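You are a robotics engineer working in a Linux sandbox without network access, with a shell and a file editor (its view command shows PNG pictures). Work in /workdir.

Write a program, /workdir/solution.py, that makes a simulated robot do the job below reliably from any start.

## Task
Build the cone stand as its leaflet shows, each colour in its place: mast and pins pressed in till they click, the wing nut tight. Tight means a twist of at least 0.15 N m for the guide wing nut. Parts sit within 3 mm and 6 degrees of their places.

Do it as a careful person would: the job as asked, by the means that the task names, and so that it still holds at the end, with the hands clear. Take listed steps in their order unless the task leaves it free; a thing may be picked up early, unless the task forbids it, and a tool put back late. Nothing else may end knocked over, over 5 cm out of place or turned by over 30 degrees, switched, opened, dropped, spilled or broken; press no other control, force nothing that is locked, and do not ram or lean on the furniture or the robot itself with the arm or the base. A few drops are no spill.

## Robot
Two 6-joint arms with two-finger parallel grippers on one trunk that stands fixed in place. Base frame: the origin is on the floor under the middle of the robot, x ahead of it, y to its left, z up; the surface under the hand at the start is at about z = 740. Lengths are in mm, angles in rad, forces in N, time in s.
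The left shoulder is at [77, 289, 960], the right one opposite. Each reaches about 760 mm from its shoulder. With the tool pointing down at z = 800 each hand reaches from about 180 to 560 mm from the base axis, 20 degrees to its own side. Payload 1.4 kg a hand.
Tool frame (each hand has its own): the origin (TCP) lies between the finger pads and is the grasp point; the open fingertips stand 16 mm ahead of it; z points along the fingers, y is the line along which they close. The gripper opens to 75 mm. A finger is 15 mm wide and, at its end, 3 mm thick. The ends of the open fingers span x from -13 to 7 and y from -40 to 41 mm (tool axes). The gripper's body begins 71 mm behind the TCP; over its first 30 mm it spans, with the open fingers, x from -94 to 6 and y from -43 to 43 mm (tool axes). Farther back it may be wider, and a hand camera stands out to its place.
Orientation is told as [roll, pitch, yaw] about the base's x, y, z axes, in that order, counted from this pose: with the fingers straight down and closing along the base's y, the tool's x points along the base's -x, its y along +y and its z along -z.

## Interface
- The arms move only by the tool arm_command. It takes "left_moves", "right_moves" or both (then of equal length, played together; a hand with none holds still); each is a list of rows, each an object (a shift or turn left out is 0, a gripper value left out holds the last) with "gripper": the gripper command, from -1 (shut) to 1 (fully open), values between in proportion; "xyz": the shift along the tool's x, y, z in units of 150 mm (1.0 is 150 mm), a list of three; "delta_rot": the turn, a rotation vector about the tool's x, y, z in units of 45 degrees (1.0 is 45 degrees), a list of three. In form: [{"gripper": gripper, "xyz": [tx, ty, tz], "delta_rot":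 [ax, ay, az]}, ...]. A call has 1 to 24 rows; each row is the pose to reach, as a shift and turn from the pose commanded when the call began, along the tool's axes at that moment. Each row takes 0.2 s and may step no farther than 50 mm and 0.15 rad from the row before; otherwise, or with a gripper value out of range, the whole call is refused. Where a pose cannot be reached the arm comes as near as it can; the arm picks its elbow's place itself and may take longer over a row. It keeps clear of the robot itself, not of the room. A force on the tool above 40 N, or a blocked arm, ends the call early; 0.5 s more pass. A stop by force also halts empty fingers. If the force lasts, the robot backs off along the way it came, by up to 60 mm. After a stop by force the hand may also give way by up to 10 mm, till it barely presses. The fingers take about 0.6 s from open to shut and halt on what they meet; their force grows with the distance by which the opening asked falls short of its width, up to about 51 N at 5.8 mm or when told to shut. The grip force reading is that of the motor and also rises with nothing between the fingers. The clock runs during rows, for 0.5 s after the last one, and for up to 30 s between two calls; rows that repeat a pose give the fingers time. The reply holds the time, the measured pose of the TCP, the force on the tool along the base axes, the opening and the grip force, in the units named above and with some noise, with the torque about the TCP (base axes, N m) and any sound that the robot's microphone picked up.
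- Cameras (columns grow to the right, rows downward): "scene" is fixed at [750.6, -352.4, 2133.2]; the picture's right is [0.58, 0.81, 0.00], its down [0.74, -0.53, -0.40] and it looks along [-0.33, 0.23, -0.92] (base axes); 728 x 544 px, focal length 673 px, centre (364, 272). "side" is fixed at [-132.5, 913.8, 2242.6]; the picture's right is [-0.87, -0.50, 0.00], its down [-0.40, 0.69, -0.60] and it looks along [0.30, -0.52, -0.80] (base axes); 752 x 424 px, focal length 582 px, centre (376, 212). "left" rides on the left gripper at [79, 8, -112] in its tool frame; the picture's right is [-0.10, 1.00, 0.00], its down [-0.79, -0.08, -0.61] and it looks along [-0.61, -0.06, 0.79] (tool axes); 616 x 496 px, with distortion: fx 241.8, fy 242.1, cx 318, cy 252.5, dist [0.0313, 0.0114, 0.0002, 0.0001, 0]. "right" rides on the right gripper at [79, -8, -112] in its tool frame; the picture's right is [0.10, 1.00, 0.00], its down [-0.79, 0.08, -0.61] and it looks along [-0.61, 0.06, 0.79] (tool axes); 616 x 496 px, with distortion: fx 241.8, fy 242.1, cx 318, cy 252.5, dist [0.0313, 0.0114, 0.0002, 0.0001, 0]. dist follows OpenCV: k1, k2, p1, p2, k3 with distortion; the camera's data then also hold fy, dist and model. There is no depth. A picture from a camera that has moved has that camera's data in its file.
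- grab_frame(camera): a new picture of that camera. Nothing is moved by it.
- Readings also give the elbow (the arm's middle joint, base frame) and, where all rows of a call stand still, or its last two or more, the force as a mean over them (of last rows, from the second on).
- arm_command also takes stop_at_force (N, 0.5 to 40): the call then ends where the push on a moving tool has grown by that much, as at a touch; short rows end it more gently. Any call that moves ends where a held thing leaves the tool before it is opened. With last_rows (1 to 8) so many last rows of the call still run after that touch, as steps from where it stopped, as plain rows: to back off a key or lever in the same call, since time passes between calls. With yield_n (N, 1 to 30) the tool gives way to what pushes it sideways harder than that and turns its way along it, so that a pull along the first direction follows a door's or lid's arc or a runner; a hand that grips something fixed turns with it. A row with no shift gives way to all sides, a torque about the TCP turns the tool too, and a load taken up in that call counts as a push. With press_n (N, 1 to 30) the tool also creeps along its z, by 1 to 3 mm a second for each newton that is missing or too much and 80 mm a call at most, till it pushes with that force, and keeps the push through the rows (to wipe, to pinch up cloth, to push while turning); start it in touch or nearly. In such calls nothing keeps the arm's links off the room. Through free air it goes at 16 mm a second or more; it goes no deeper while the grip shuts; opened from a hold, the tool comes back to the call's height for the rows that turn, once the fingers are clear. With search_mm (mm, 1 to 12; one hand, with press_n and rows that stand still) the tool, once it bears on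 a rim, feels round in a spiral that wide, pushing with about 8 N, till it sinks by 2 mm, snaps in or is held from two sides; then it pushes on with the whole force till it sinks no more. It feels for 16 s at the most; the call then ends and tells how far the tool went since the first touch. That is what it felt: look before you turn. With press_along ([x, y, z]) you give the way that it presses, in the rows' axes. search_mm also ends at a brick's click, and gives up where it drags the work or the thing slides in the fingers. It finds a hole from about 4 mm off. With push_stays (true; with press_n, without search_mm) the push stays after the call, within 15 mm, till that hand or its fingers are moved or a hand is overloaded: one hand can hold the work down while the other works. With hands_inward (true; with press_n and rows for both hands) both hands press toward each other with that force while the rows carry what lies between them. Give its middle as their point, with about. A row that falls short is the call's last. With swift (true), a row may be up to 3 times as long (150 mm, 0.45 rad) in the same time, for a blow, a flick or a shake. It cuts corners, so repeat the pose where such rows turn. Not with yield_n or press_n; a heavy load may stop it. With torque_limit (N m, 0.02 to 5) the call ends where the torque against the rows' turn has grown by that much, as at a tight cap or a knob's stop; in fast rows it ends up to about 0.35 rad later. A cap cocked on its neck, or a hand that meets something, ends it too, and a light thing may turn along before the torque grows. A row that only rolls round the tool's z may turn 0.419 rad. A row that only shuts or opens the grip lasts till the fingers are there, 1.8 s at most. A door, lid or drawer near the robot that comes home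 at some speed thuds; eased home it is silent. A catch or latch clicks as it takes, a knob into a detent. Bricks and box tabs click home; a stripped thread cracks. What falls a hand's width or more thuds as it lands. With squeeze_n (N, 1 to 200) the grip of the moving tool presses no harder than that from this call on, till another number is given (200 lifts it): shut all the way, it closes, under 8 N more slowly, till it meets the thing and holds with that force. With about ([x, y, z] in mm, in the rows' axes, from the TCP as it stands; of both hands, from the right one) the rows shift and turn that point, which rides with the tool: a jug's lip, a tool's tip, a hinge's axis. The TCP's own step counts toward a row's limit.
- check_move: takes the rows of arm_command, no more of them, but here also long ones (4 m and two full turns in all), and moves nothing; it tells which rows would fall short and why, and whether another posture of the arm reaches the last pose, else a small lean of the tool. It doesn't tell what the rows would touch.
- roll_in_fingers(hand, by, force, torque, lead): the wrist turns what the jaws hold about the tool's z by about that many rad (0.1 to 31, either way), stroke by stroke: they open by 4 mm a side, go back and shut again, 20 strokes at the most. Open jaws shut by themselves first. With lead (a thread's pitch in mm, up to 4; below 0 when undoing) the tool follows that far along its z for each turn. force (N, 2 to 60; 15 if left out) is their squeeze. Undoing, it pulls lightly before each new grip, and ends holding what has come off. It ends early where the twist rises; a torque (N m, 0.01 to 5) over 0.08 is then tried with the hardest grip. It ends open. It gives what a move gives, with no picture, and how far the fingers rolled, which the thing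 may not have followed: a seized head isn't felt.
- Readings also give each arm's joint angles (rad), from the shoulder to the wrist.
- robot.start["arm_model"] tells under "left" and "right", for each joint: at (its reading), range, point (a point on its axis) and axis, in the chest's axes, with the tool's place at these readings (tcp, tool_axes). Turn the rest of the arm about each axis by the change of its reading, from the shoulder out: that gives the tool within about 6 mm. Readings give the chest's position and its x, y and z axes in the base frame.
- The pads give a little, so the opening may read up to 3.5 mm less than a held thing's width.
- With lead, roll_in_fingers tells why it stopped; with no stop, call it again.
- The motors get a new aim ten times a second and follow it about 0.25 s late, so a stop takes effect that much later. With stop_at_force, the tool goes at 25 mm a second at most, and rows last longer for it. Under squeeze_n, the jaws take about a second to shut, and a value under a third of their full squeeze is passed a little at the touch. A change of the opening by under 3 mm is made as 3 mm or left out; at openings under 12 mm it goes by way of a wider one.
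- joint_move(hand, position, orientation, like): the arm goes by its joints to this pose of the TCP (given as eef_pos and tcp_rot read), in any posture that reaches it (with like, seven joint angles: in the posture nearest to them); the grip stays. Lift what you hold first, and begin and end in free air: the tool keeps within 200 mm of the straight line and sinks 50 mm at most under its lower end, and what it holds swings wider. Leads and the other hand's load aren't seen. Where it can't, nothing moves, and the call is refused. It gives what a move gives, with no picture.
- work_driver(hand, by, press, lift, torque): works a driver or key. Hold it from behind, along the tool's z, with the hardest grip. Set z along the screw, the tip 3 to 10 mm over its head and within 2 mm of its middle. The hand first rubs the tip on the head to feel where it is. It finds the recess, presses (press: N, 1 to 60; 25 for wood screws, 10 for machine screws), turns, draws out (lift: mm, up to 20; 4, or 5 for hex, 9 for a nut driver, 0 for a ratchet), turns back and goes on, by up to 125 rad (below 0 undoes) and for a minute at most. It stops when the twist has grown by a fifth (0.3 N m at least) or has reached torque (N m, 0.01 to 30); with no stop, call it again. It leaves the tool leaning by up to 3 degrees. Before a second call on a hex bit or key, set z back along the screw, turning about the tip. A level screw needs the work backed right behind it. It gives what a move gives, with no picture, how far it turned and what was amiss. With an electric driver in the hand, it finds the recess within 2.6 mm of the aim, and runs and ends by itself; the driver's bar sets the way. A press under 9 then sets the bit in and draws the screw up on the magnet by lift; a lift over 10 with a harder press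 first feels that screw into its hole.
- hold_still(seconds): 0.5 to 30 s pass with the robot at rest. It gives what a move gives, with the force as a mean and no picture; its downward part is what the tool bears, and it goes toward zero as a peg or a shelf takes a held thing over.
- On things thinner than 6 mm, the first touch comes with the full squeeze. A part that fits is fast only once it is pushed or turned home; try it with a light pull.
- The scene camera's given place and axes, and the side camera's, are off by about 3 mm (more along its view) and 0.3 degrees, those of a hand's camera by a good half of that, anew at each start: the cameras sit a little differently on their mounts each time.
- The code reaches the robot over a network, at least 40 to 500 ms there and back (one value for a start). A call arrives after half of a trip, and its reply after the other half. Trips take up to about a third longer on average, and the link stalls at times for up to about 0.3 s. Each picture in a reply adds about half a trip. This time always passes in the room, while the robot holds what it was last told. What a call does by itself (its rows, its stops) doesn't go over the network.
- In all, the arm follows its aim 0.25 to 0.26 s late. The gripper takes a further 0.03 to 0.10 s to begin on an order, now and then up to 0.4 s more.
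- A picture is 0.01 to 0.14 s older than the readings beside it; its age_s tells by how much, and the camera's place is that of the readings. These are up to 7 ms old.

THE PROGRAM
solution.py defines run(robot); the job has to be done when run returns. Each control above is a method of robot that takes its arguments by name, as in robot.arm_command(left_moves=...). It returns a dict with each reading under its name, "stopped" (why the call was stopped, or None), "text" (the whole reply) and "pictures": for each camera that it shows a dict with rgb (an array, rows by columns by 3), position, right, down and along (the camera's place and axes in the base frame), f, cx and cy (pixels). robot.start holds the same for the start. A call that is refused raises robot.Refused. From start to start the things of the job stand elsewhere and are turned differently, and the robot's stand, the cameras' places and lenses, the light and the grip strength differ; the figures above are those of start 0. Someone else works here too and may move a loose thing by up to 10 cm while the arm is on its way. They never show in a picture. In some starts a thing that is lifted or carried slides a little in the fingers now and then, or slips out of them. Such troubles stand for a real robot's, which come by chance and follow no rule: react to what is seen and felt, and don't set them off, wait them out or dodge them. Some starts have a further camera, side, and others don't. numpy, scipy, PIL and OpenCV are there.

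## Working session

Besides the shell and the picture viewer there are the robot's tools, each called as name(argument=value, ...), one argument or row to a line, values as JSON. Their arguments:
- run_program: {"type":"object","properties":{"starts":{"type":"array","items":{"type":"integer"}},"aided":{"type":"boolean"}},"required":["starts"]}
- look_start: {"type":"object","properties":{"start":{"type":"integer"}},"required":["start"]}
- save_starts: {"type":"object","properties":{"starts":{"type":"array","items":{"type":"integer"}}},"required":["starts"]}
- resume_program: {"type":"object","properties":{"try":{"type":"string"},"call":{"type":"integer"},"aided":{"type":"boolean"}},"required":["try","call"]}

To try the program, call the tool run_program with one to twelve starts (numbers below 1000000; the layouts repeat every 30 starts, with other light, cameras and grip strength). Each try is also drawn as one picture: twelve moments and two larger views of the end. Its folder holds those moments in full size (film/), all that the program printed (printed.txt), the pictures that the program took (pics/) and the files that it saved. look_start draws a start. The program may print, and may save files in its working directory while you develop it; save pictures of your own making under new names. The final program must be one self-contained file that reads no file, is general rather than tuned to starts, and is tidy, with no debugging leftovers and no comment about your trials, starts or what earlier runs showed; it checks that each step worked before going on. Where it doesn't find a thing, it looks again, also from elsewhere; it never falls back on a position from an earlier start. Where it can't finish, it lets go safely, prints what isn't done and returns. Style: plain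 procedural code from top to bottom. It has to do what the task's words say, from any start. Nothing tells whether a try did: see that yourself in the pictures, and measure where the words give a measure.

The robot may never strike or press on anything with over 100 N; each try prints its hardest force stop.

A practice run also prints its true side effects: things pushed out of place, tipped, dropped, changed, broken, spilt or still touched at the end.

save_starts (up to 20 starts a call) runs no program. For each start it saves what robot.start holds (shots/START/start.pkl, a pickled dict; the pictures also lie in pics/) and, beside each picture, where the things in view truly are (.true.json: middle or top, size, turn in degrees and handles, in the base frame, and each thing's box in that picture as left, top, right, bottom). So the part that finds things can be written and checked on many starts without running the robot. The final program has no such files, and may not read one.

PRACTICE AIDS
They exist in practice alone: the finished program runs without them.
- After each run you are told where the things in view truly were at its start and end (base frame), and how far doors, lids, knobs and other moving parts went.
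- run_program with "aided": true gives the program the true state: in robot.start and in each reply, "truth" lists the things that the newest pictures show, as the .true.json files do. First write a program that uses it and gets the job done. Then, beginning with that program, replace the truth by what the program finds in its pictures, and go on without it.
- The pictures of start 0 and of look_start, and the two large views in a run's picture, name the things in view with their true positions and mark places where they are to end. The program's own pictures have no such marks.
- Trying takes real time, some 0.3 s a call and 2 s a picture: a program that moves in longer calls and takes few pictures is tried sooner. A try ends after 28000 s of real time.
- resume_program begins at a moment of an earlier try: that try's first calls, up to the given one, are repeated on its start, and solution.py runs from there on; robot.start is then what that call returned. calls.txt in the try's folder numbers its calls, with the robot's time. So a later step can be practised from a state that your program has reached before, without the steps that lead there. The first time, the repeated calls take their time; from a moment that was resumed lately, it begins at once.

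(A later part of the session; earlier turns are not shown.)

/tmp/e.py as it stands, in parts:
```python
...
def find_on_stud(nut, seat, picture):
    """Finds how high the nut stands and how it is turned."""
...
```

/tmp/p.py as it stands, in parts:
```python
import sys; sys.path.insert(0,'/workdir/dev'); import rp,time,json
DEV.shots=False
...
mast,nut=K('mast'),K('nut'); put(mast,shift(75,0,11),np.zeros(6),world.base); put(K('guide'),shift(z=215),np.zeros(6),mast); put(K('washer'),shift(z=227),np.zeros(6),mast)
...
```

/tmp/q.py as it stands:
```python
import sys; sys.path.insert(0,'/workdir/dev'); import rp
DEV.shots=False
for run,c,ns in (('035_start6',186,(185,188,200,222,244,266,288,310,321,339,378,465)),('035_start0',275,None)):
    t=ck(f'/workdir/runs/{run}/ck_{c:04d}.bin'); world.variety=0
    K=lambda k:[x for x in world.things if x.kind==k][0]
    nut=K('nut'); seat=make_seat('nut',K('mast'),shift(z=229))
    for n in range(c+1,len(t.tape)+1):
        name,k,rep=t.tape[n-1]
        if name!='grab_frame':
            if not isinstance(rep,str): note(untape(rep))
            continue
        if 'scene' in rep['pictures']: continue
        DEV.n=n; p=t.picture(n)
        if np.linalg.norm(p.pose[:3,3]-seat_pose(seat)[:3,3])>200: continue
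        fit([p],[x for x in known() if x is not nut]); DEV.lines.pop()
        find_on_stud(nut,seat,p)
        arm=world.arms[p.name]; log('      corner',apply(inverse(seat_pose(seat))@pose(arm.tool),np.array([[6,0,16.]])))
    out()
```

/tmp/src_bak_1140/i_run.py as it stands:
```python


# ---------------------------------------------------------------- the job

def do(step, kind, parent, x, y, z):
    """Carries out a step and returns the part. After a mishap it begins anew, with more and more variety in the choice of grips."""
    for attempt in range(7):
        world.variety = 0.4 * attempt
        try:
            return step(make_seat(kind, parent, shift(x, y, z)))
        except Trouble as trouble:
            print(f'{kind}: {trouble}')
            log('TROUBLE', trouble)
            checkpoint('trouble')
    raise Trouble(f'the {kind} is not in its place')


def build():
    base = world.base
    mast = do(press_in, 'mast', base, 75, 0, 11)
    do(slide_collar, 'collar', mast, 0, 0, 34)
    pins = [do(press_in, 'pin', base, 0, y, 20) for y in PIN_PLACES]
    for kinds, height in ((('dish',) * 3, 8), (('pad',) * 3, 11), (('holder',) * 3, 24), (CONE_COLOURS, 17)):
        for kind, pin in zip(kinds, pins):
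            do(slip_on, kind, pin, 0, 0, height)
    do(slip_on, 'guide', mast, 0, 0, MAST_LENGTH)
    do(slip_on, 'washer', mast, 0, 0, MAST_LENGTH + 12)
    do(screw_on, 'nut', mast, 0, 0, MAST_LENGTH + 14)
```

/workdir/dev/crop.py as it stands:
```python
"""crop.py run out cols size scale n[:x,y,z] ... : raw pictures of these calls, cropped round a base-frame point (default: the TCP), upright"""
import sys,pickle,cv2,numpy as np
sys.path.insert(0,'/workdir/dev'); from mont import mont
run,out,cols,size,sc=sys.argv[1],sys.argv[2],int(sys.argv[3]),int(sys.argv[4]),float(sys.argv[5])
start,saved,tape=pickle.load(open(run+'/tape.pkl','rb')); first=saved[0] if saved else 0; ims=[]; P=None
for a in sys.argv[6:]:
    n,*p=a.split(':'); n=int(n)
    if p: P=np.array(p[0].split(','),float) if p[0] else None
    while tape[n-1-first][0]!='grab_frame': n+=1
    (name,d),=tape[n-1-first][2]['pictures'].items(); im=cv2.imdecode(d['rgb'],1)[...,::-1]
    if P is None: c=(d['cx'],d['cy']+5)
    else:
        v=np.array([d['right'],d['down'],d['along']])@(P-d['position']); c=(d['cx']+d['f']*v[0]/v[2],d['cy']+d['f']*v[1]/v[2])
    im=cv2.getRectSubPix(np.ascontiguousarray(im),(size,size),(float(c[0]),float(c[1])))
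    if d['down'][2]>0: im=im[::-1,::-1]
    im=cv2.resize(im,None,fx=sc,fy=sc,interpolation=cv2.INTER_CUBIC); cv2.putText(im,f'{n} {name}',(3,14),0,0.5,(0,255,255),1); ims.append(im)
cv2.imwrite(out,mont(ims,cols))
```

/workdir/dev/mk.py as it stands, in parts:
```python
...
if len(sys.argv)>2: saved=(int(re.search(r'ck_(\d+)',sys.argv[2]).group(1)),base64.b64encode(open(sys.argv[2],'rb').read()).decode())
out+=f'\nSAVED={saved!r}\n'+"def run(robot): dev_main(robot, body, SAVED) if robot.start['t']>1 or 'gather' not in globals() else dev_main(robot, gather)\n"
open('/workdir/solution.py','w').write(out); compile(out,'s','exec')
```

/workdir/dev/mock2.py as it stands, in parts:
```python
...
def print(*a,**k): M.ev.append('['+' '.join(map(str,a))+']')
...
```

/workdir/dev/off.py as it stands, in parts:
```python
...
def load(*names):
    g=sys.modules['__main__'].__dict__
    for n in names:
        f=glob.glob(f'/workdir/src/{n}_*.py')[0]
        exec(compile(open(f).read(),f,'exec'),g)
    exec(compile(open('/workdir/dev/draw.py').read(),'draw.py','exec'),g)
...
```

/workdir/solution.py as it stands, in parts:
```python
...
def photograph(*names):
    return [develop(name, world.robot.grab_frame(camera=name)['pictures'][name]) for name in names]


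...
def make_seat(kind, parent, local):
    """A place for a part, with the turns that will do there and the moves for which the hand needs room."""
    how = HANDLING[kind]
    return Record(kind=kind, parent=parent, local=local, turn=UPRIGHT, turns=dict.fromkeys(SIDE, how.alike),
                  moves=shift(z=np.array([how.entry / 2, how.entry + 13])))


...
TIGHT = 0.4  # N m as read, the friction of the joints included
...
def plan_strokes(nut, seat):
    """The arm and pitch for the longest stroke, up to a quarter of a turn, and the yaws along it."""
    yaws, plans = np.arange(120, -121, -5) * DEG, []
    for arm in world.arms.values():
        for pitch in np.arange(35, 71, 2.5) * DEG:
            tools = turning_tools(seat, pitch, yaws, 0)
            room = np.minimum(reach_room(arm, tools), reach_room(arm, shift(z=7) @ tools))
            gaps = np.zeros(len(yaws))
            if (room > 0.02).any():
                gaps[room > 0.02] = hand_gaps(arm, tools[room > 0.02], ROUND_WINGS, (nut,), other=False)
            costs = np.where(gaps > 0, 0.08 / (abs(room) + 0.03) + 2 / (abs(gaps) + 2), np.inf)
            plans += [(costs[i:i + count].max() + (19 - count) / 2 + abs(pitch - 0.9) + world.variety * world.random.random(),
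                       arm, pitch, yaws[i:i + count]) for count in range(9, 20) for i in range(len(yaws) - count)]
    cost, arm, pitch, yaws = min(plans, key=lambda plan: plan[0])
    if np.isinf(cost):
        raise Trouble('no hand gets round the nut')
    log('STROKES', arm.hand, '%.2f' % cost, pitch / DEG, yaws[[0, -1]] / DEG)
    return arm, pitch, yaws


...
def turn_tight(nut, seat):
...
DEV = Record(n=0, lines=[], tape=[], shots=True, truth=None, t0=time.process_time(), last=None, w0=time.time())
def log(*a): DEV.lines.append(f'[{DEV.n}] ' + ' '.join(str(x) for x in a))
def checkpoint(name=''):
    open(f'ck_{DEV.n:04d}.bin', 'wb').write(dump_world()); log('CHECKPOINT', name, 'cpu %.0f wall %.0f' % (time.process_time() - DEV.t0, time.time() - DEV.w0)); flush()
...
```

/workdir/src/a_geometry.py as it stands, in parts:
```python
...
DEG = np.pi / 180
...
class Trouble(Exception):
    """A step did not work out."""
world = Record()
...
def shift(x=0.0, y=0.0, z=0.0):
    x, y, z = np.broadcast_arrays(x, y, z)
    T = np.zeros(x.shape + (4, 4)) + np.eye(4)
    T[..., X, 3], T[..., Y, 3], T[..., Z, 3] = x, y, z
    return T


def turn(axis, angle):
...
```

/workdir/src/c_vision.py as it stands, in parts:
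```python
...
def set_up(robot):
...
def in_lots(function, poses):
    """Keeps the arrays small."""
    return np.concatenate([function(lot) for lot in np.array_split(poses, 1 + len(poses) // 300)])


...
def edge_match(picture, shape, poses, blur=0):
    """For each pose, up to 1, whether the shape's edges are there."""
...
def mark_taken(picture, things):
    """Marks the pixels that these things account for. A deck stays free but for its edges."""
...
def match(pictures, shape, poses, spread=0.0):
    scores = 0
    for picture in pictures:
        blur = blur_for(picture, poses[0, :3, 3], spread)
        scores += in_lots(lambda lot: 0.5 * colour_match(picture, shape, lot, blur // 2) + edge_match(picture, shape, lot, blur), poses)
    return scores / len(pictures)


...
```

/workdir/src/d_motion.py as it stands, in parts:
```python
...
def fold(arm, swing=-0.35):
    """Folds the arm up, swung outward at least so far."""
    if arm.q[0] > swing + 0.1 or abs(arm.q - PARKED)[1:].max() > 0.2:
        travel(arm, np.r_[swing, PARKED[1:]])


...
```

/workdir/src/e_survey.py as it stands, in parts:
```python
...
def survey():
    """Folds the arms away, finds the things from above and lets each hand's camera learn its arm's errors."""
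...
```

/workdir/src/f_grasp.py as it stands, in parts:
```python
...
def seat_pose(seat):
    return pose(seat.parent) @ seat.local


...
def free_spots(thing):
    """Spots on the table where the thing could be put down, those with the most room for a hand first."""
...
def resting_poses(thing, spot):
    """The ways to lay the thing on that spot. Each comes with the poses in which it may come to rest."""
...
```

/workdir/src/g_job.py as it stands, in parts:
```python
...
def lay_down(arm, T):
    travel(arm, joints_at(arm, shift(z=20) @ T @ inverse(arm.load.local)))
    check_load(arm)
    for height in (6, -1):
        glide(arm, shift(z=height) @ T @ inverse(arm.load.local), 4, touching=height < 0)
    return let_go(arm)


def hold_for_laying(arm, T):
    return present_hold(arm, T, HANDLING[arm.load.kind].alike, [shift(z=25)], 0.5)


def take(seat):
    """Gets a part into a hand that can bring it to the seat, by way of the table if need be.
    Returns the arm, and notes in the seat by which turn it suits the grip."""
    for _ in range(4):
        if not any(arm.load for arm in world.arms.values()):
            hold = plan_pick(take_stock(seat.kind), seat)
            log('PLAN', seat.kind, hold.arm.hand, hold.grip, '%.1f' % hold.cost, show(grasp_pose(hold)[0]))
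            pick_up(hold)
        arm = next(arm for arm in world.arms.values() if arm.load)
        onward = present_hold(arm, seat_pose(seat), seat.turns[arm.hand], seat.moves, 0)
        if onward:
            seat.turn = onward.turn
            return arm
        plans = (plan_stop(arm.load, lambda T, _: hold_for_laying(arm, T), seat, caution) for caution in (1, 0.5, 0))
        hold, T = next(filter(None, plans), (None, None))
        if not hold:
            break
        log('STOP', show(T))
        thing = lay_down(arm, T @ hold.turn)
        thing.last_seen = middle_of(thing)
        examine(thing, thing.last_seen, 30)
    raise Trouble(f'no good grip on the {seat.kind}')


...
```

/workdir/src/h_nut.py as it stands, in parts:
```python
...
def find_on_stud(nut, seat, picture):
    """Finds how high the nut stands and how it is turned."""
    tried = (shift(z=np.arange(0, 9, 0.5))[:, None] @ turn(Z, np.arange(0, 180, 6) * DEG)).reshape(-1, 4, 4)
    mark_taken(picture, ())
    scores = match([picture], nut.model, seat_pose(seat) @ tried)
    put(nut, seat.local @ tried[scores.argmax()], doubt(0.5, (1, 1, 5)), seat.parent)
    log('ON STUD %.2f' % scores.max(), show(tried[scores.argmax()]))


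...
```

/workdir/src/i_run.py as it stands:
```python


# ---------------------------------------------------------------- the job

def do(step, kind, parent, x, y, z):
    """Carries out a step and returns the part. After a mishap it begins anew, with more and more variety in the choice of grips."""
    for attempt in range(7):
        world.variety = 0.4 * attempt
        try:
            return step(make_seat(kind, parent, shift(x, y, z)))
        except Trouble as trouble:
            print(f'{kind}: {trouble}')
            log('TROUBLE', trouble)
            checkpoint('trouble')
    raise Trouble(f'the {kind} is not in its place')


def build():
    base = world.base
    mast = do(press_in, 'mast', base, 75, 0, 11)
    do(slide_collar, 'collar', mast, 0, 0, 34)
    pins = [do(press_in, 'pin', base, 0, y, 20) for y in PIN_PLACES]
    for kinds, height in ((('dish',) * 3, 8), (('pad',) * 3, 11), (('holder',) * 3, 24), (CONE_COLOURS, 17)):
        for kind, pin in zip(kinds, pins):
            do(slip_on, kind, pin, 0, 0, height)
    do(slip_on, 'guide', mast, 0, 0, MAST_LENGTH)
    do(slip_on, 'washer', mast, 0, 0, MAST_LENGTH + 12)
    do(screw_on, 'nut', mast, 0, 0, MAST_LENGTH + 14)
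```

```bash
cd /workdir && python3 - <<'E'
s=open('/tmp/q.py').read()
s=s.replace("        find_on_stud(nut,seat,p)\n","""        tried = (shift(z=np.arange(-1, 9, 0.5))[:, None] @ turn(Z, np.arange(0, 180, 6) * DEG)).reshape(-1, 4, 4); mark_taken(p,())
        r=[]
        for blur in (0,1):
            e=in_lots(lambda lot: edge_match(p,nut.model,lot,blur),seat_pose(seat)@tried).reshape(20,30); i,j=np.unravel_index(e.argmax(),e.shape)
            r.append('h%.1f a%3d %.2f (far %.2f)'%(i/2-1,j*6,e.max(),e[abs(np.arange(20)-i)>4].max()))
        print(n,*r)
""").replace("    out()\n","").replace("        arm=world","        #")
open('/tmp/q.py','w').write(s)
E
OMP_NUM_THREADS=1 python3 /tmp/q.py 2>&1 | cut -c1-160 | paste - - ; python3 dev/crop.py runs/035_start0 /tmp/a.jpg 6 110 2.4 278:476,-76,988 289 352 394 459 479
```

```text
188 h6.5 a 90 0.37 (far 0.15) h6.5 a 90 0.33 (far 0.14)	200 h6.5 a 96 0.37 (far 0.19) h6.5 a132 0.32 (far 0.17)
211 h6.0 a 96 0.36 (far 0.20) h6.0 a 96 0.30 (far 0.16)	222 h5.5 a102 0.37 (far 0.24) h5.5 a 96 0.31 (far 0.16)
233 h5.0 a132 0.35 (far 0.18) h5.0 a132 0.32 (far 0.13)	244 h4.5 a 96 0.40 (far 0.15) h4.5 a 96 0.31 (far 0.12)
255 h4.0 a126 0.34 (far 0.14) h4.0 a 96 0.29 (far 0.11)	266 h3.0 a132 0.30 (far 0.14) h3.0 a132 0.30 (far 0.12)
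277 h3.0 a108 0.32 (far 0.14) h3.0 a108 0.32 (far 0.13)	288 h2.0 a114 0.32 (far 0.12) h2.0 a114 0.31 (far 0.11)
310 h0.5 a114 0.35 (far 0.17) h0.5 a114 0.34 (far 0.14)	321 h0.5 a108 0.32 (far 0.11) h0.5 a114 0.31 (far 0.10)
339 h1.0 a156 0.33 (far 0.16) h1.0 a156 0.28 (far 0.13)	378 h0.0 a156 0.25 (far 0.10) h0.0 a156 0.24 (far 0.10)
410 h0.0 a114 0.27 (far 0.09) h0.0 a114 0.31 (far 0.07)	434 h0.0 a162 0.30 (far 0.17) h0.0 a162 0.25 (far 0.14)
465 h-0.5 a132 0.17 (far 0.11) h-0.5 a132 0.14 (far 0.06)	278 h5.5 a 48 0.20 (far 0.18) h6.0 a 48 0.20 (far 0.15)
289 h5.5 a 72 0.23 (far 0.14) h6.0 a 72 0.22 (far 0.14)	309 h7.0 a 84 0.23 (far 0.13) h6.5 a 78 0.19 (far 0.10)
320 h5.5 a 78 0.22 (far 0.13) h6.5 a 84 0.19 (far 0.11)	331 h4.5 a 96 0.26 (far 0.14) h6.0 a 96 0.22 (far 0.15)
352 h5.0 a174 0.28 (far 0.09) h5.5 a174 0.28 (far 0.08)	363 h5.0 a156 0.25 (far 0.13) h5.0 a 12 0.24 (far 0.09)
374 h4.0 a174 0.31 (far 0.16) h4.5 a174 0.31 (far 0.14)	394 h3.5 a 72 0.15 (far 0.12) h4.0 a 78 0.16 (far 0.13)
414 h3.0 a150 0.26 (far 0.10) h3.5 a162 0.24 (far 0.11)	425 h3.0 a 12 0.26 (far 0.09) h3.0 a174 0.26 (far 0.11)
446 h3.0 a 78 0.20 (far 0.16) h2.0 a 78 0.20 (far 0.13)	459 h0.5 a 78 0.25 (far 0.19) h1.0 a 84 0.23 (far 0.15)
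479 h2.0 a 18 0.27 (far 0.17) h1.5 a150 0.25 (far 0.14)	
```

View /tmp/a.jpg

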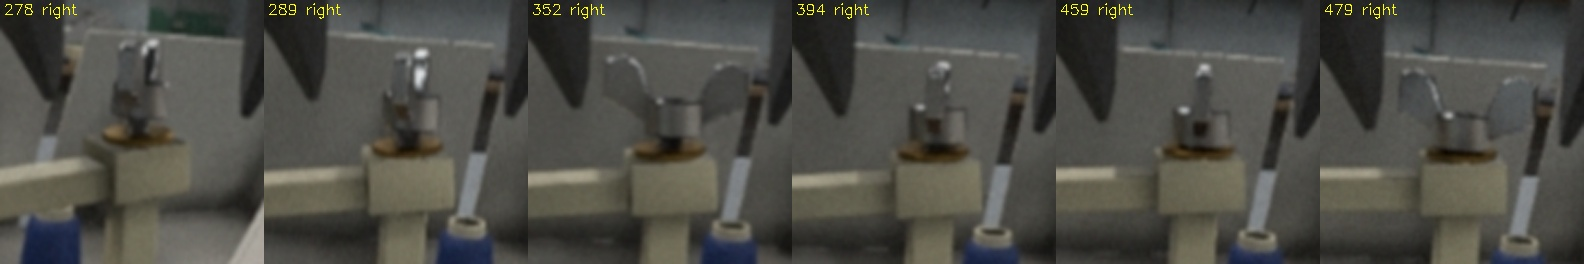

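```bash
cd /workdir && cat > /tmp/e.py <<'E'
import sys; sys.path.insert(0,'/workdir/dev'); from sub import sub
sub('h',"    scores = match([picture], nut.model, seat_pose(seat) @ tried)\n","    scores = edge_match(picture, nut.model, seat_pose(seat) @ tried, 1)\n")
sub('g','''def take(seat):''','''def put_away(arm):
    """Lays the load on the first free spot that the hand can bring it to."""
    for spot in free_spots(arm.load):
        for T, *_ in resting_poses(arm.load, spot):
            hold = hold_for_laying(arm, T)
            if hold:
                return lay_down(arm, T @ hold.turn)
    raise Trouble(f'there is no place to lay the {arm.load.kind} down')


def take(seat):''')
open('/workdir/src/i_run.py','a').write('''

def run(robot):
    set_up(robot)
    try:
        survey()
        build()
        print('The cone stand is built.')
    except Trouble as trouble:
        print(f'Not done: {trouble}, and the steps after it are left out.')
    for arm in sorted(world.arms.values(), key=lambda arm: arm.load is None):
        try:
            if arm.load:
                put_away(arm)
            fold(arm)
        except Trouble as trouble:
            print(f'The {arm.hand} hand is not clear: {trouble}.')
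''')
E
python3 /tmp/e.py; cat dev/mk.py; sed -i 's/turning_tools(seat, pitch, yaws, 0)/X/' /tmp/p.py; OMP_NUM_THREADS=1 timeout 550 python3 /tmp/p.py
```

```text
"""mk.py experiment.py [checkpoint.bin] -> solution.py"""
import sys,glob,base64,re
src=''.join(open(f).read() for f in sorted(glob.glob('/workdir/src/[a-z]_*.py')))
src=src.replace('\ndef run(robot)','\ndef real_run(robot)')
out=src+'\n\n'+open('/workdir/dev/draw.py').read()+open('/workdir/dev/w.py').read()+'\n'+open(sys.argv[1]).read()
saved=None
if len(sys.argv)>2: saved=(int(re.search(r'ck_(\d+)',sys.argv[2]).group(1)),base64.b64encode(open(sys.argv[2],'rb').read()).decode())
out+=f'\nSAVED={saved!r}\n'+"def run(robot): dev_main(robot, body, SAVED) if robot.start['t']>1 or 'gather' not in globals() else dev_main(robot, gather)\n"
open('/workdir/solution.py','w').write(out); compile(out,'s','exec')
0:r 90 p52 c0.37 | 1:r 90 p52 c0.38 | 2:r 90 p52 c0.57 | 3:r 90 p52 c0.35 | 4:r 90 p52 c0.69 | 5:r 90 p52 c0.47 | 6:l 80 p55 c1.99 | 7:r 90 p52 c0.41 | 8:l 90 p52 c0.64 | 9:l 90 p52 c0.50 | 10:r 90 p52 c0.44 | 11:l 90 p52 c0.36 | 12:r 90 p55 c0.70 | 13:r 90 p52 c0.59 | 14:r 90 p52 c0.40 | 15:r 90 p52 c0.36 | 16:l 90 p52 c0.45 | 17:r 90 p55 c0.67 | 18:l 90 p52 c0.37 | 19:r 90 p52 c0.41 | 20:r 90 p52 c0.59 | 21:l 90 p52 c0.55 | 22:r 70 p55 c2.95 | 23:r 90 p55 c0.86 | 24:r 90 p52 c0.39 | 25:l 90 p52 c0.38 | 26:r 90 p52 c0.51 | 27:r 90 p52 c0.36 | 28:r 90 p55 c0.69 | 29:r 90 p52 c0.45
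```

```bash
cd /workdir && cat > dev/job.py <<'E'
_do,_set_up,_survey=do,set_up,survey
def do(*s):
    DEV.k+=1
    if DEV.k<=len(world.done): return world.done[DEV.k-1]
    log('STEP',s[1]); r=_do(*s); world.done.append(r); checkpoint('done '+s[1]); return r
def set_up(robot):
    if not hasattr(world,'base'): _set_up(robot)
def survey():
    if not hasattr(world,'done'): _survey(); world.done=[]; checkpoint('survey')
def body(robot):
    DEV.k=0; DEV.cap=1500; real_run(robot)
E
cat dev/job.py > dev/x16.py; cat >> dev/x16.py <<'E'
    if len(world.done)==20:
        global TIGHT
        photograph('scene'); log('OVER'); TIGHT=1.3; DEV.cap=DEV.n+90
        K=lambda k:[x for x in world.things if x.kind==k][0]
        try: turn_tight(K('nut'),make_seat('nut',K('mast'),shift(z=229)))
        except RuntimeError: pass
E
python3 dev/mk.py dev/x16.py && python3 -m pyflakes solution.py 2>/dev/null | head; du -sh runs; df -h /workdir | tail -1
```

```text
3.6G	runs
/dev/vda        252G  5.7G   76G   7% /
```

run_program(
  starts=[63,67,82,69,85,62],
)

```text
start 63: the program ran to its end; ended at 164 s after 67 calls; force stops 0; side effects: none; picture: runs/036_start63/film.png
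truly, at the start (base frame, mm): stand base middle [429.0, -93.0, 762.0], turned -93.0 degrees; cone dish middle [218.0, 126.0, 748.0], turned -180.0 degrees; felt pad middle [315.0, -313.0, 760.0], turned 180.0 degrees; cone holder middle [179.0, -462.0, 770.0], turned 10.0 degrees; topstitch cone middle [405.0, 239.0, 798.0], turned -74.0 degrees; cone dish middle [328.0, 125.0, 748.0], turned -168.0 degrees; felt pad middle [315.0, -385.0, 760.0], turned 180.0 degrees; cone holder middle [290.0, -237.0, 765.0], turned -116.0 degrees; topstitch cone middle [586.0, 243.0, 798.0], turned 143.0 degrees; cone dish middle [449.0, 134.0, 748.0], turned -172.0 degrees; felt pad middle [315.0, -457.0, 760.0], turned 180.0 degrees; cone holder middle [391.0, -481.0, 773.0], turned -79.0 degrees; topstitch cone middle [281.0, 239.0, 798.0], turned 165.0 degrees; mast collar middle [629.0, -419.0, 747.0], turned -117.0 degrees; thread guide middle [279.0, -81.0, 758.0], turned -91.0 degrees; brass washer middle [235.0, -385.0, 758.0], turned 180.0 degrees
truly, at the end (base frame, mm): stand base middle [430.0, -93.0, 762.0], turned -93.0 degrees; cone dish middle [218.0, 126.0, 748.0], turned -180.0 degrees; felt pad middle [315.0, -313.0, 760.0], turned 180.0 degrees; cone holder middle [179.0, -462.0, 770.0], turned 10.0 degrees; topstitch cone middle [405.0, 239.0, 798.0], turned -74.0 degrees; cone dish middle [328.0, 125.0, 748.0], turned -168.0 degrees; felt pad middle [315.0, -385.0, 760.0], turned 180.0 degrees; cone holder middle [290.0, -237.0, 765.0], turned -116.0 degrees; topstitch cone middle [586.0, 243.0, 798.0], turned 143.0 degrees; cone dish middle [449.0, 134.0, 748.0], turned -172.0 degrees; felt pad middle [315.0, -457.0, 760.0], turned 180.0 degrees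; cone holder middle [391.0, -481.0, 773.0], turned -79.0 degrees; topstitch cone middle [281.0, 239.0, 798.0], turned 165.0 degrees; mast collar middle [629.0, -419.0, 747.0], turned -117.0 degrees; thread guide middle [279.0, -81.0, 758.0], turned -91.0 degrees; brass washer middle [235.0, -385.0, 758.0], turned 180.0 degrees
collar: no way to take the collar to its place
collar: no way to take the collar to its place
collar: no way to take the collar to its place
collar: no way to take the collar to its place
collar: no way to take the collar to its place
collar: no way to take the collar to its place
collar: no way to take the collar to its place
Not done: the collar is not in its place, and the steps after it are left out.

start 67: the program ran to its end; ended at 3067 s after 1281 calls; force stops 0; side effects: none; picture: runs/036_start67/film.png
truly, at the start (base frame, mm): stand base middle [487.0, -45.0, 762.0], turned -90.0 degrees; cone dish middle [282.0, 133.0, 748.0], turned 123.0 degrees; felt pad middle [371.0, -244.0, 760.0], turned -179.0 degrees; cone holder middle [226.0, -347.0, 765.0], turned -165.0 degrees; topstitch cone middle [342.0, 296.0, 798.0], turned -138.0 degrees; cone dish middle [408.0, 172.0, 748.0], turned 172.0 degrees; felt pad middle [372.0, -316.0, 760.0], turned -179.0 degrees; cone holder middle [326.0, -464.0, 765.0], turned -103.0 degrees; topstitch cone middle [458.0, 304.0, 798.0], turned -31.0 degrees; cone dish middle [539.0, 197.0, 748.0], turned -175.0 degrees; felt pad middle [372.0, -388.0, 760.0], turned -179.0 degrees; cone holder middle [464.0, -467.0, 765.0], turned -144.0 degrees; topstitch cone middle [251.0, 320.0, 798.0], turned 88.0 degrees; mast collar middle [253.0, -249.0, 755.0], turned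 -44.0 degrees; thread guide middle [335.0, -81.0, 758.0], turned -95.0 degrees; brass washer middle [292.0, -317.0, 758.0], turned -179.0 degrees
truly, at the end (base frame, mm): stand base middle [487.0, -45.0, 762.0], turned -90.0 degrees; cone dish middle [456.0, -45.0, 776.0], turned 94.0 degrees; felt pad middle [456.0, 51.0, 774.0], turned -150.0 degrees; cone holder middle [457.0, -139.0, 809.0], turned -163.0 degrees; topstitch cone middle [459.0, 49.0, 834.0], turned -176.0 degrees; cone dish middle [457.0, 51.0, 776.0], turned 163.0 degrees; felt pad middle [458.0, -140.0, 774.0], turned -169.0 degrees; cone holder middle [457.0, 50.0, 809.0], turned -27.0 degrees; topstitch cone middle [458.0, -47.0, 834.0], turned -82.0 degrees; cone dish middle [457.0, -140.0, 776.0], turned 155.0 degrees; felt pad middle [455.0, -46.0, 774.0], turned -135.0 degrees; cone holder middle [457.0, -45.0, 809.0], turned -92.0 degrees; topstitch cone middle [457.0, -138.0, 835.0], turned 29.0 degrees; mast collar middle [532.0, -45.0, 792.0], turned 90.0 degrees; thread guide middle [496.0, -44.0, 970.0], turned -90.0 degrees; brass washer middle [531.0, -44.0, 981.0], turned -112.0 degrees
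nut: the right arm cannot reach
nut: no free way for the right arm
nut: the nut has left the fingers
nut: no nut is to be seen
nut: no nut is to be seen
nut: no nut is to be seen
nut: no nut is to be seen
Not done: the nut is not in its place, and the steps after it are left out.

start 82: the program ran to its end; ended at 1348 s after 560 calls; force stops 0; side effects: none; picture: runs/036_start82/film.png
truly, at the start (base frame, mm): stand base middle [588.0, -38.0, 762.0], turned -93.0 degrees; cone dish middle [375.0, 137.0, 748.0], turned 130.0 degrees; felt pad middle [465.0, -263.0, 760.0], turned 180.0 degrees; cone holder middle [552.0, -263.0, 773.0], turned 180.0 degrees; topstitch cone middle [486.0, 296.0, 798.0], turned -64.0 degrees; cone dish middle [498.0, 179.0, 748.0], turned -179.0 degrees; felt pad middle [465.0, -335.0, 760.0], turned 180.0 degrees; cone holder middle [323.0, -351.0, 769.0], turned 165.0 degrees; topstitch cone middle [716.0, 320.0, 798.0], turned -58.0 degrees; cone dish middle [608.0, 192.0, 748.0], turned -90.0 degrees; felt pad middle [465.0, -407.0, 760.0], turned 180.0 degrees; cone holder middle [734.0, -416.0, 765.0], turned 149.0 degrees; topstitch cone middle [381.0, 280.0, 798.0], turned 115.0 degrees; mast collar middle [567.0, -489.0, 747.0], turned -131.0 degrees; thread guide middle [432.0, -76.0, 758.0], turned -94.0 degrees; brass washer middle [385.0, -335.0, 758.0], turned 180.0 degrees
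truly, at the end (base frame, mm): stand base middle [588.0, -38.0, 762.0], turned -93.0 degrees; cone dish middle [375.0, 137.0, 748.0], turned 130.0 degrees; felt pad middle [465.0, -263.0, 760.0], turned 180.0 degrees; cone holder middle [552.0, -263.0, 773.0], turned 180.0 degrees; topstitch cone middle [486.0, 296.0, 798.0], turned -64.0 degrees; cone dish middle [498.0, 179.0, 748.0], turned -179.0 degrees; felt pad middle [465.0, -335.0, 760.0], turned 180.0 degrees; cone holder middle [323.0, -351.0, 769.0], turned 165.0 degrees; topstitch cone middle [716.0, 320.0, 798.0], turned -58.0 degrees; cone dish middle [608.0, 192.0, 748.0], turned -90.0 degrees; felt pad middle [465.0, -407.0, 760.0], turned 180.0 degrees; cone holder middle [734.0, -416.0, 765.0], turned 149.0 degrees; topstitch cone middle [381.0, 280.0, 798.0], turned 115.0 degrees; mast collar middle [634.0, -40.0, 792.0], turned 178.0 degrees; thread guide middle [433.0, -76.0, 758.0], turned -94.0 degrees; brass washer middle [385.0, -335.0, 758.0], turned 180.0 degrees
collar: the collar has left the fingers
collar: no collar is to be seen
collar: no collar is to be seen
collar: no collar is to be seen
collar: no collar is to be seen
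collar: no collar is to be seen
collar: no collar is to be seen
Not done: the collar is not in its place, and the steps after it are left out.

start 69: the program ran to its end; ended at 1382 s after 911 calls; force stops 0; side effects: none; picture: runs/036_start69/film.png
truly, at the start (base frame, mm): stand base middle [489.0, 21.0, 762.0], turned -89.0 degrees; cone dish middle [281.0, 222.0, 748.0], turned -71.0 degrees; felt pad middle [365.0, -213.0, 760.0], turned -180.0 degrees; cone holder middle [433.0, -266.0, 773.0], turned 4.0 degrees; topstitch cone middle [427.0, 369.0, 798.0], turned 20.0 degrees; cone dish middle [402.0, 245.0, 748.0], turned -176.0 degrees; felt pad middle [365.0, -285.0, 760.0], turned -180.0 degrees; cone holder middle [639.0, -295.0, 765.0], turned -51.0 degrees; topstitch cone middle [622.0, 358.0, 798.0], turned -36.0 degrees; cone dish middle [517.0, 250.0, 748.0], turned 169.0 degrees; felt pad middle [365.0, -357.0, 760.0], turned -180.0 degrees; cone holder middle [505.0, -421.0, 765.0], turned -14.0 degrees; topstitch cone middle [274.0, 337.0, 798.0], turned -129.0 degrees; mast collar middle [310.0, -173.0, 752.0], turned 179.0 degrees; thread guide middle [344.0, -1.0, 754.0], turned 96.0 degrees; brass washer middle [285.0, -285.0, 758.0], turned -180.0 degrees
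truly, at the end (base frame, mm): stand base middle [489.0, 21.0, 762.0], turned -89.0 degrees; cone dish middle [460.0, -73.0, 776.0], turned -112.0 degrees; felt pad middle [459.0, 20.0, 774.0], turned -142.0 degrees; cone holder middle [458.0, 117.0, 809.0], turned 67.0 degrees; topstitch cone middle [460.0, 117.0, 834.0], turned -15.0 degrees; cone dish middle [458.0, 116.0, 776.0], turned 157.0 degrees; felt pad middle [459.0, 116.0, 774.0], turned -150.0 degrees; cone holder middle [460.0, -73.0, 809.0], turned -16.0 degrees; topstitch cone middle [462.0, 18.0, 835.0], turned -73.0 degrees; cone dish middle [459.0, 21.0, 776.0], turned 142.0 degrees; felt pad middle [461.0, -73.0, 774.0], turned 179.0 degrees; cone holder middle [460.0, 20.0, 809.0], turned 55.0 degrees; topstitch cone middle [460.0, -70.0, 835.0], turned -179.0 degrees; mast collar middle [534.0, 22.0, 792.0], turned 89.0 degrees; thread guide middle [498.0, 22.0, 970.0], turned -89.0 degrees; brass washer middle [534.0, 22.0, 981.0], turned -113.0 degrees
pad: the pad does not go into its place
holder: the holder is not where it was
nut: the right arm is held up
nut: a move of the right arm was refused (row 1 steps farther than a row can; nothing moved)
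nut: a move of the right arm was refused (row 1 steps farther than a row can; nothing moved)
nut: a move of the right arm was refused (row 1 steps farther than a row can; nothing moved)
nut: a move of the right arm was refused (row 1 steps farther than a row can; nothing moved)
nut: a move of the right arm was refused (row 1 steps farther than a row can; nothing moved)
nut: a move of the right arm was refused (row 1 steps farther than a row can; nothing moved)
Not done: the nut is not in its place, and the steps after it are left out.
The right hand is not clear: a move of the right arm was refused (row 1 steps farther than a row can; nothing moved).

start 85: the simulator could not run this start; take another

start 62: the program ran to its end; ended at 2160 s after 1098 calls; force stops 0; side effects: cs nut is still touched; picture: runs/036_start62/film.png
truly, at the start (base frame, mm): stand base middle [528.0, -34.0, 762.0], turned -87.0 degrees; cone dish middle [320.0, 174.0, 748.0], turned -103.0 degrees; felt pad middle [415.0, -263.0, 760.0], turned 180.0 degrees; cone holder middle [271.0, -319.0, 765.0], turned -61.0 degrees; topstitch cone middle [457.0, 334.0, 798.0], turned -179.0 degrees; cone dish middle [442.0, 200.0, 748.0], turned -178.0 degrees; felt pad middle [415.0, -335.0, 760.0], turned 180.0 degrees; cone holder middle [692.0, -429.0, 765.0], turned -110.0 degrees; topstitch cone middle [682.0, 193.0, 798.0], turned 68.0 degrees; cone dish middle [549.0, 246.0, 748.0], turned 90.0 degrees; felt pad middle [415.0, -407.0, 760.0], turned 180.0 degrees; cone holder middle [487.0, -251.0, 773.0], turned 163.0 degrees; topstitch cone middle [332.0, 312.0, 798.0], turned -168.0 degrees; mast collar middle [306.0, -181.0, 747.0], turned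 66.0 degrees; thread guide middle [370.0, -33.0, 758.0], turned -94.0 degrees; brass washer middle [335.0, -335.0, 758.0], turned 180.0 degrees
truly, at the end (base frame, mm): stand base middle [528.0, -34.0, 762.0], turned -88.0 degrees; cone dish middle [497.0, -35.0, 776.0], turned -128.0 degrees; felt pad middle [496.0, -35.0, 774.0], turned -132.0 degrees; cone holder middle [498.0, -36.0, 809.0], turned -26.0 degrees; topstitch cone middle [493.0, 57.0, 834.0], turned 107.0 degrees; cone dish middle [493.0, 59.0, 776.0], turned 163.0 degrees; felt pad middle [503.0, -129.0, 774.0], turned -92.0 degrees; cone holder middle [501.0, -131.0, 809.0], turned -82.0 degrees; topstitch cone middle [499.0, -38.0, 834.0], turned 37.0 degrees; cone dish middle [502.0, -130.0, 776.0], turned 58.0 degrees; felt pad middle [494.0, 58.0, 774.0], turned -132.0 degrees; cone holder middle [493.0, 59.0, 809.0], turned -149.0 degrees; topstitch cone middle [499.0, -132.0, 834.0], turned 149.0 degrees; mast collar middle [572.0, -33.0, 792.0], turned 93.0 degrees; thread guide middle [537.0, -29.0, 973.0], turned -95.0 degrees; brass washer middle [572.0, -33.0, 980.0], turned -150.0 degrees
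dish: the dish is not where it was
nut: the nut was missed by the fingers
The cone stand is built.
```

```bash
cd /workdir; ls; ls runs | tail -20; wc src/*.py
```

```text
dev
pics
runs
shots
solution.py
src
start0
worlds
033_start6
033_start7
033_start9
034_start2
034_start22
034_start25
034_start3
034_start6
034_start7
035_start0
035_start2
035_start22
035_start3
035_start6
035_start7
036_start62
036_start63
036_start67
036_start69
036_start82
   163    919   6040 src/a_geometry.py
   254   1985  14446 src/b_shapes.py
   732   4469  36296 src/c_vision.py
   276   1646  13495 src/d_motion.py
   236   1272  10639 src/e_survey.py
   198   1549  11615 src/f_grasp.py
   385   1941  16875 src/g_job.py
   182    982   7838 src/h_nut.py
    45    202   1652 src/i_run.py
  2471  14965 118896 total
```

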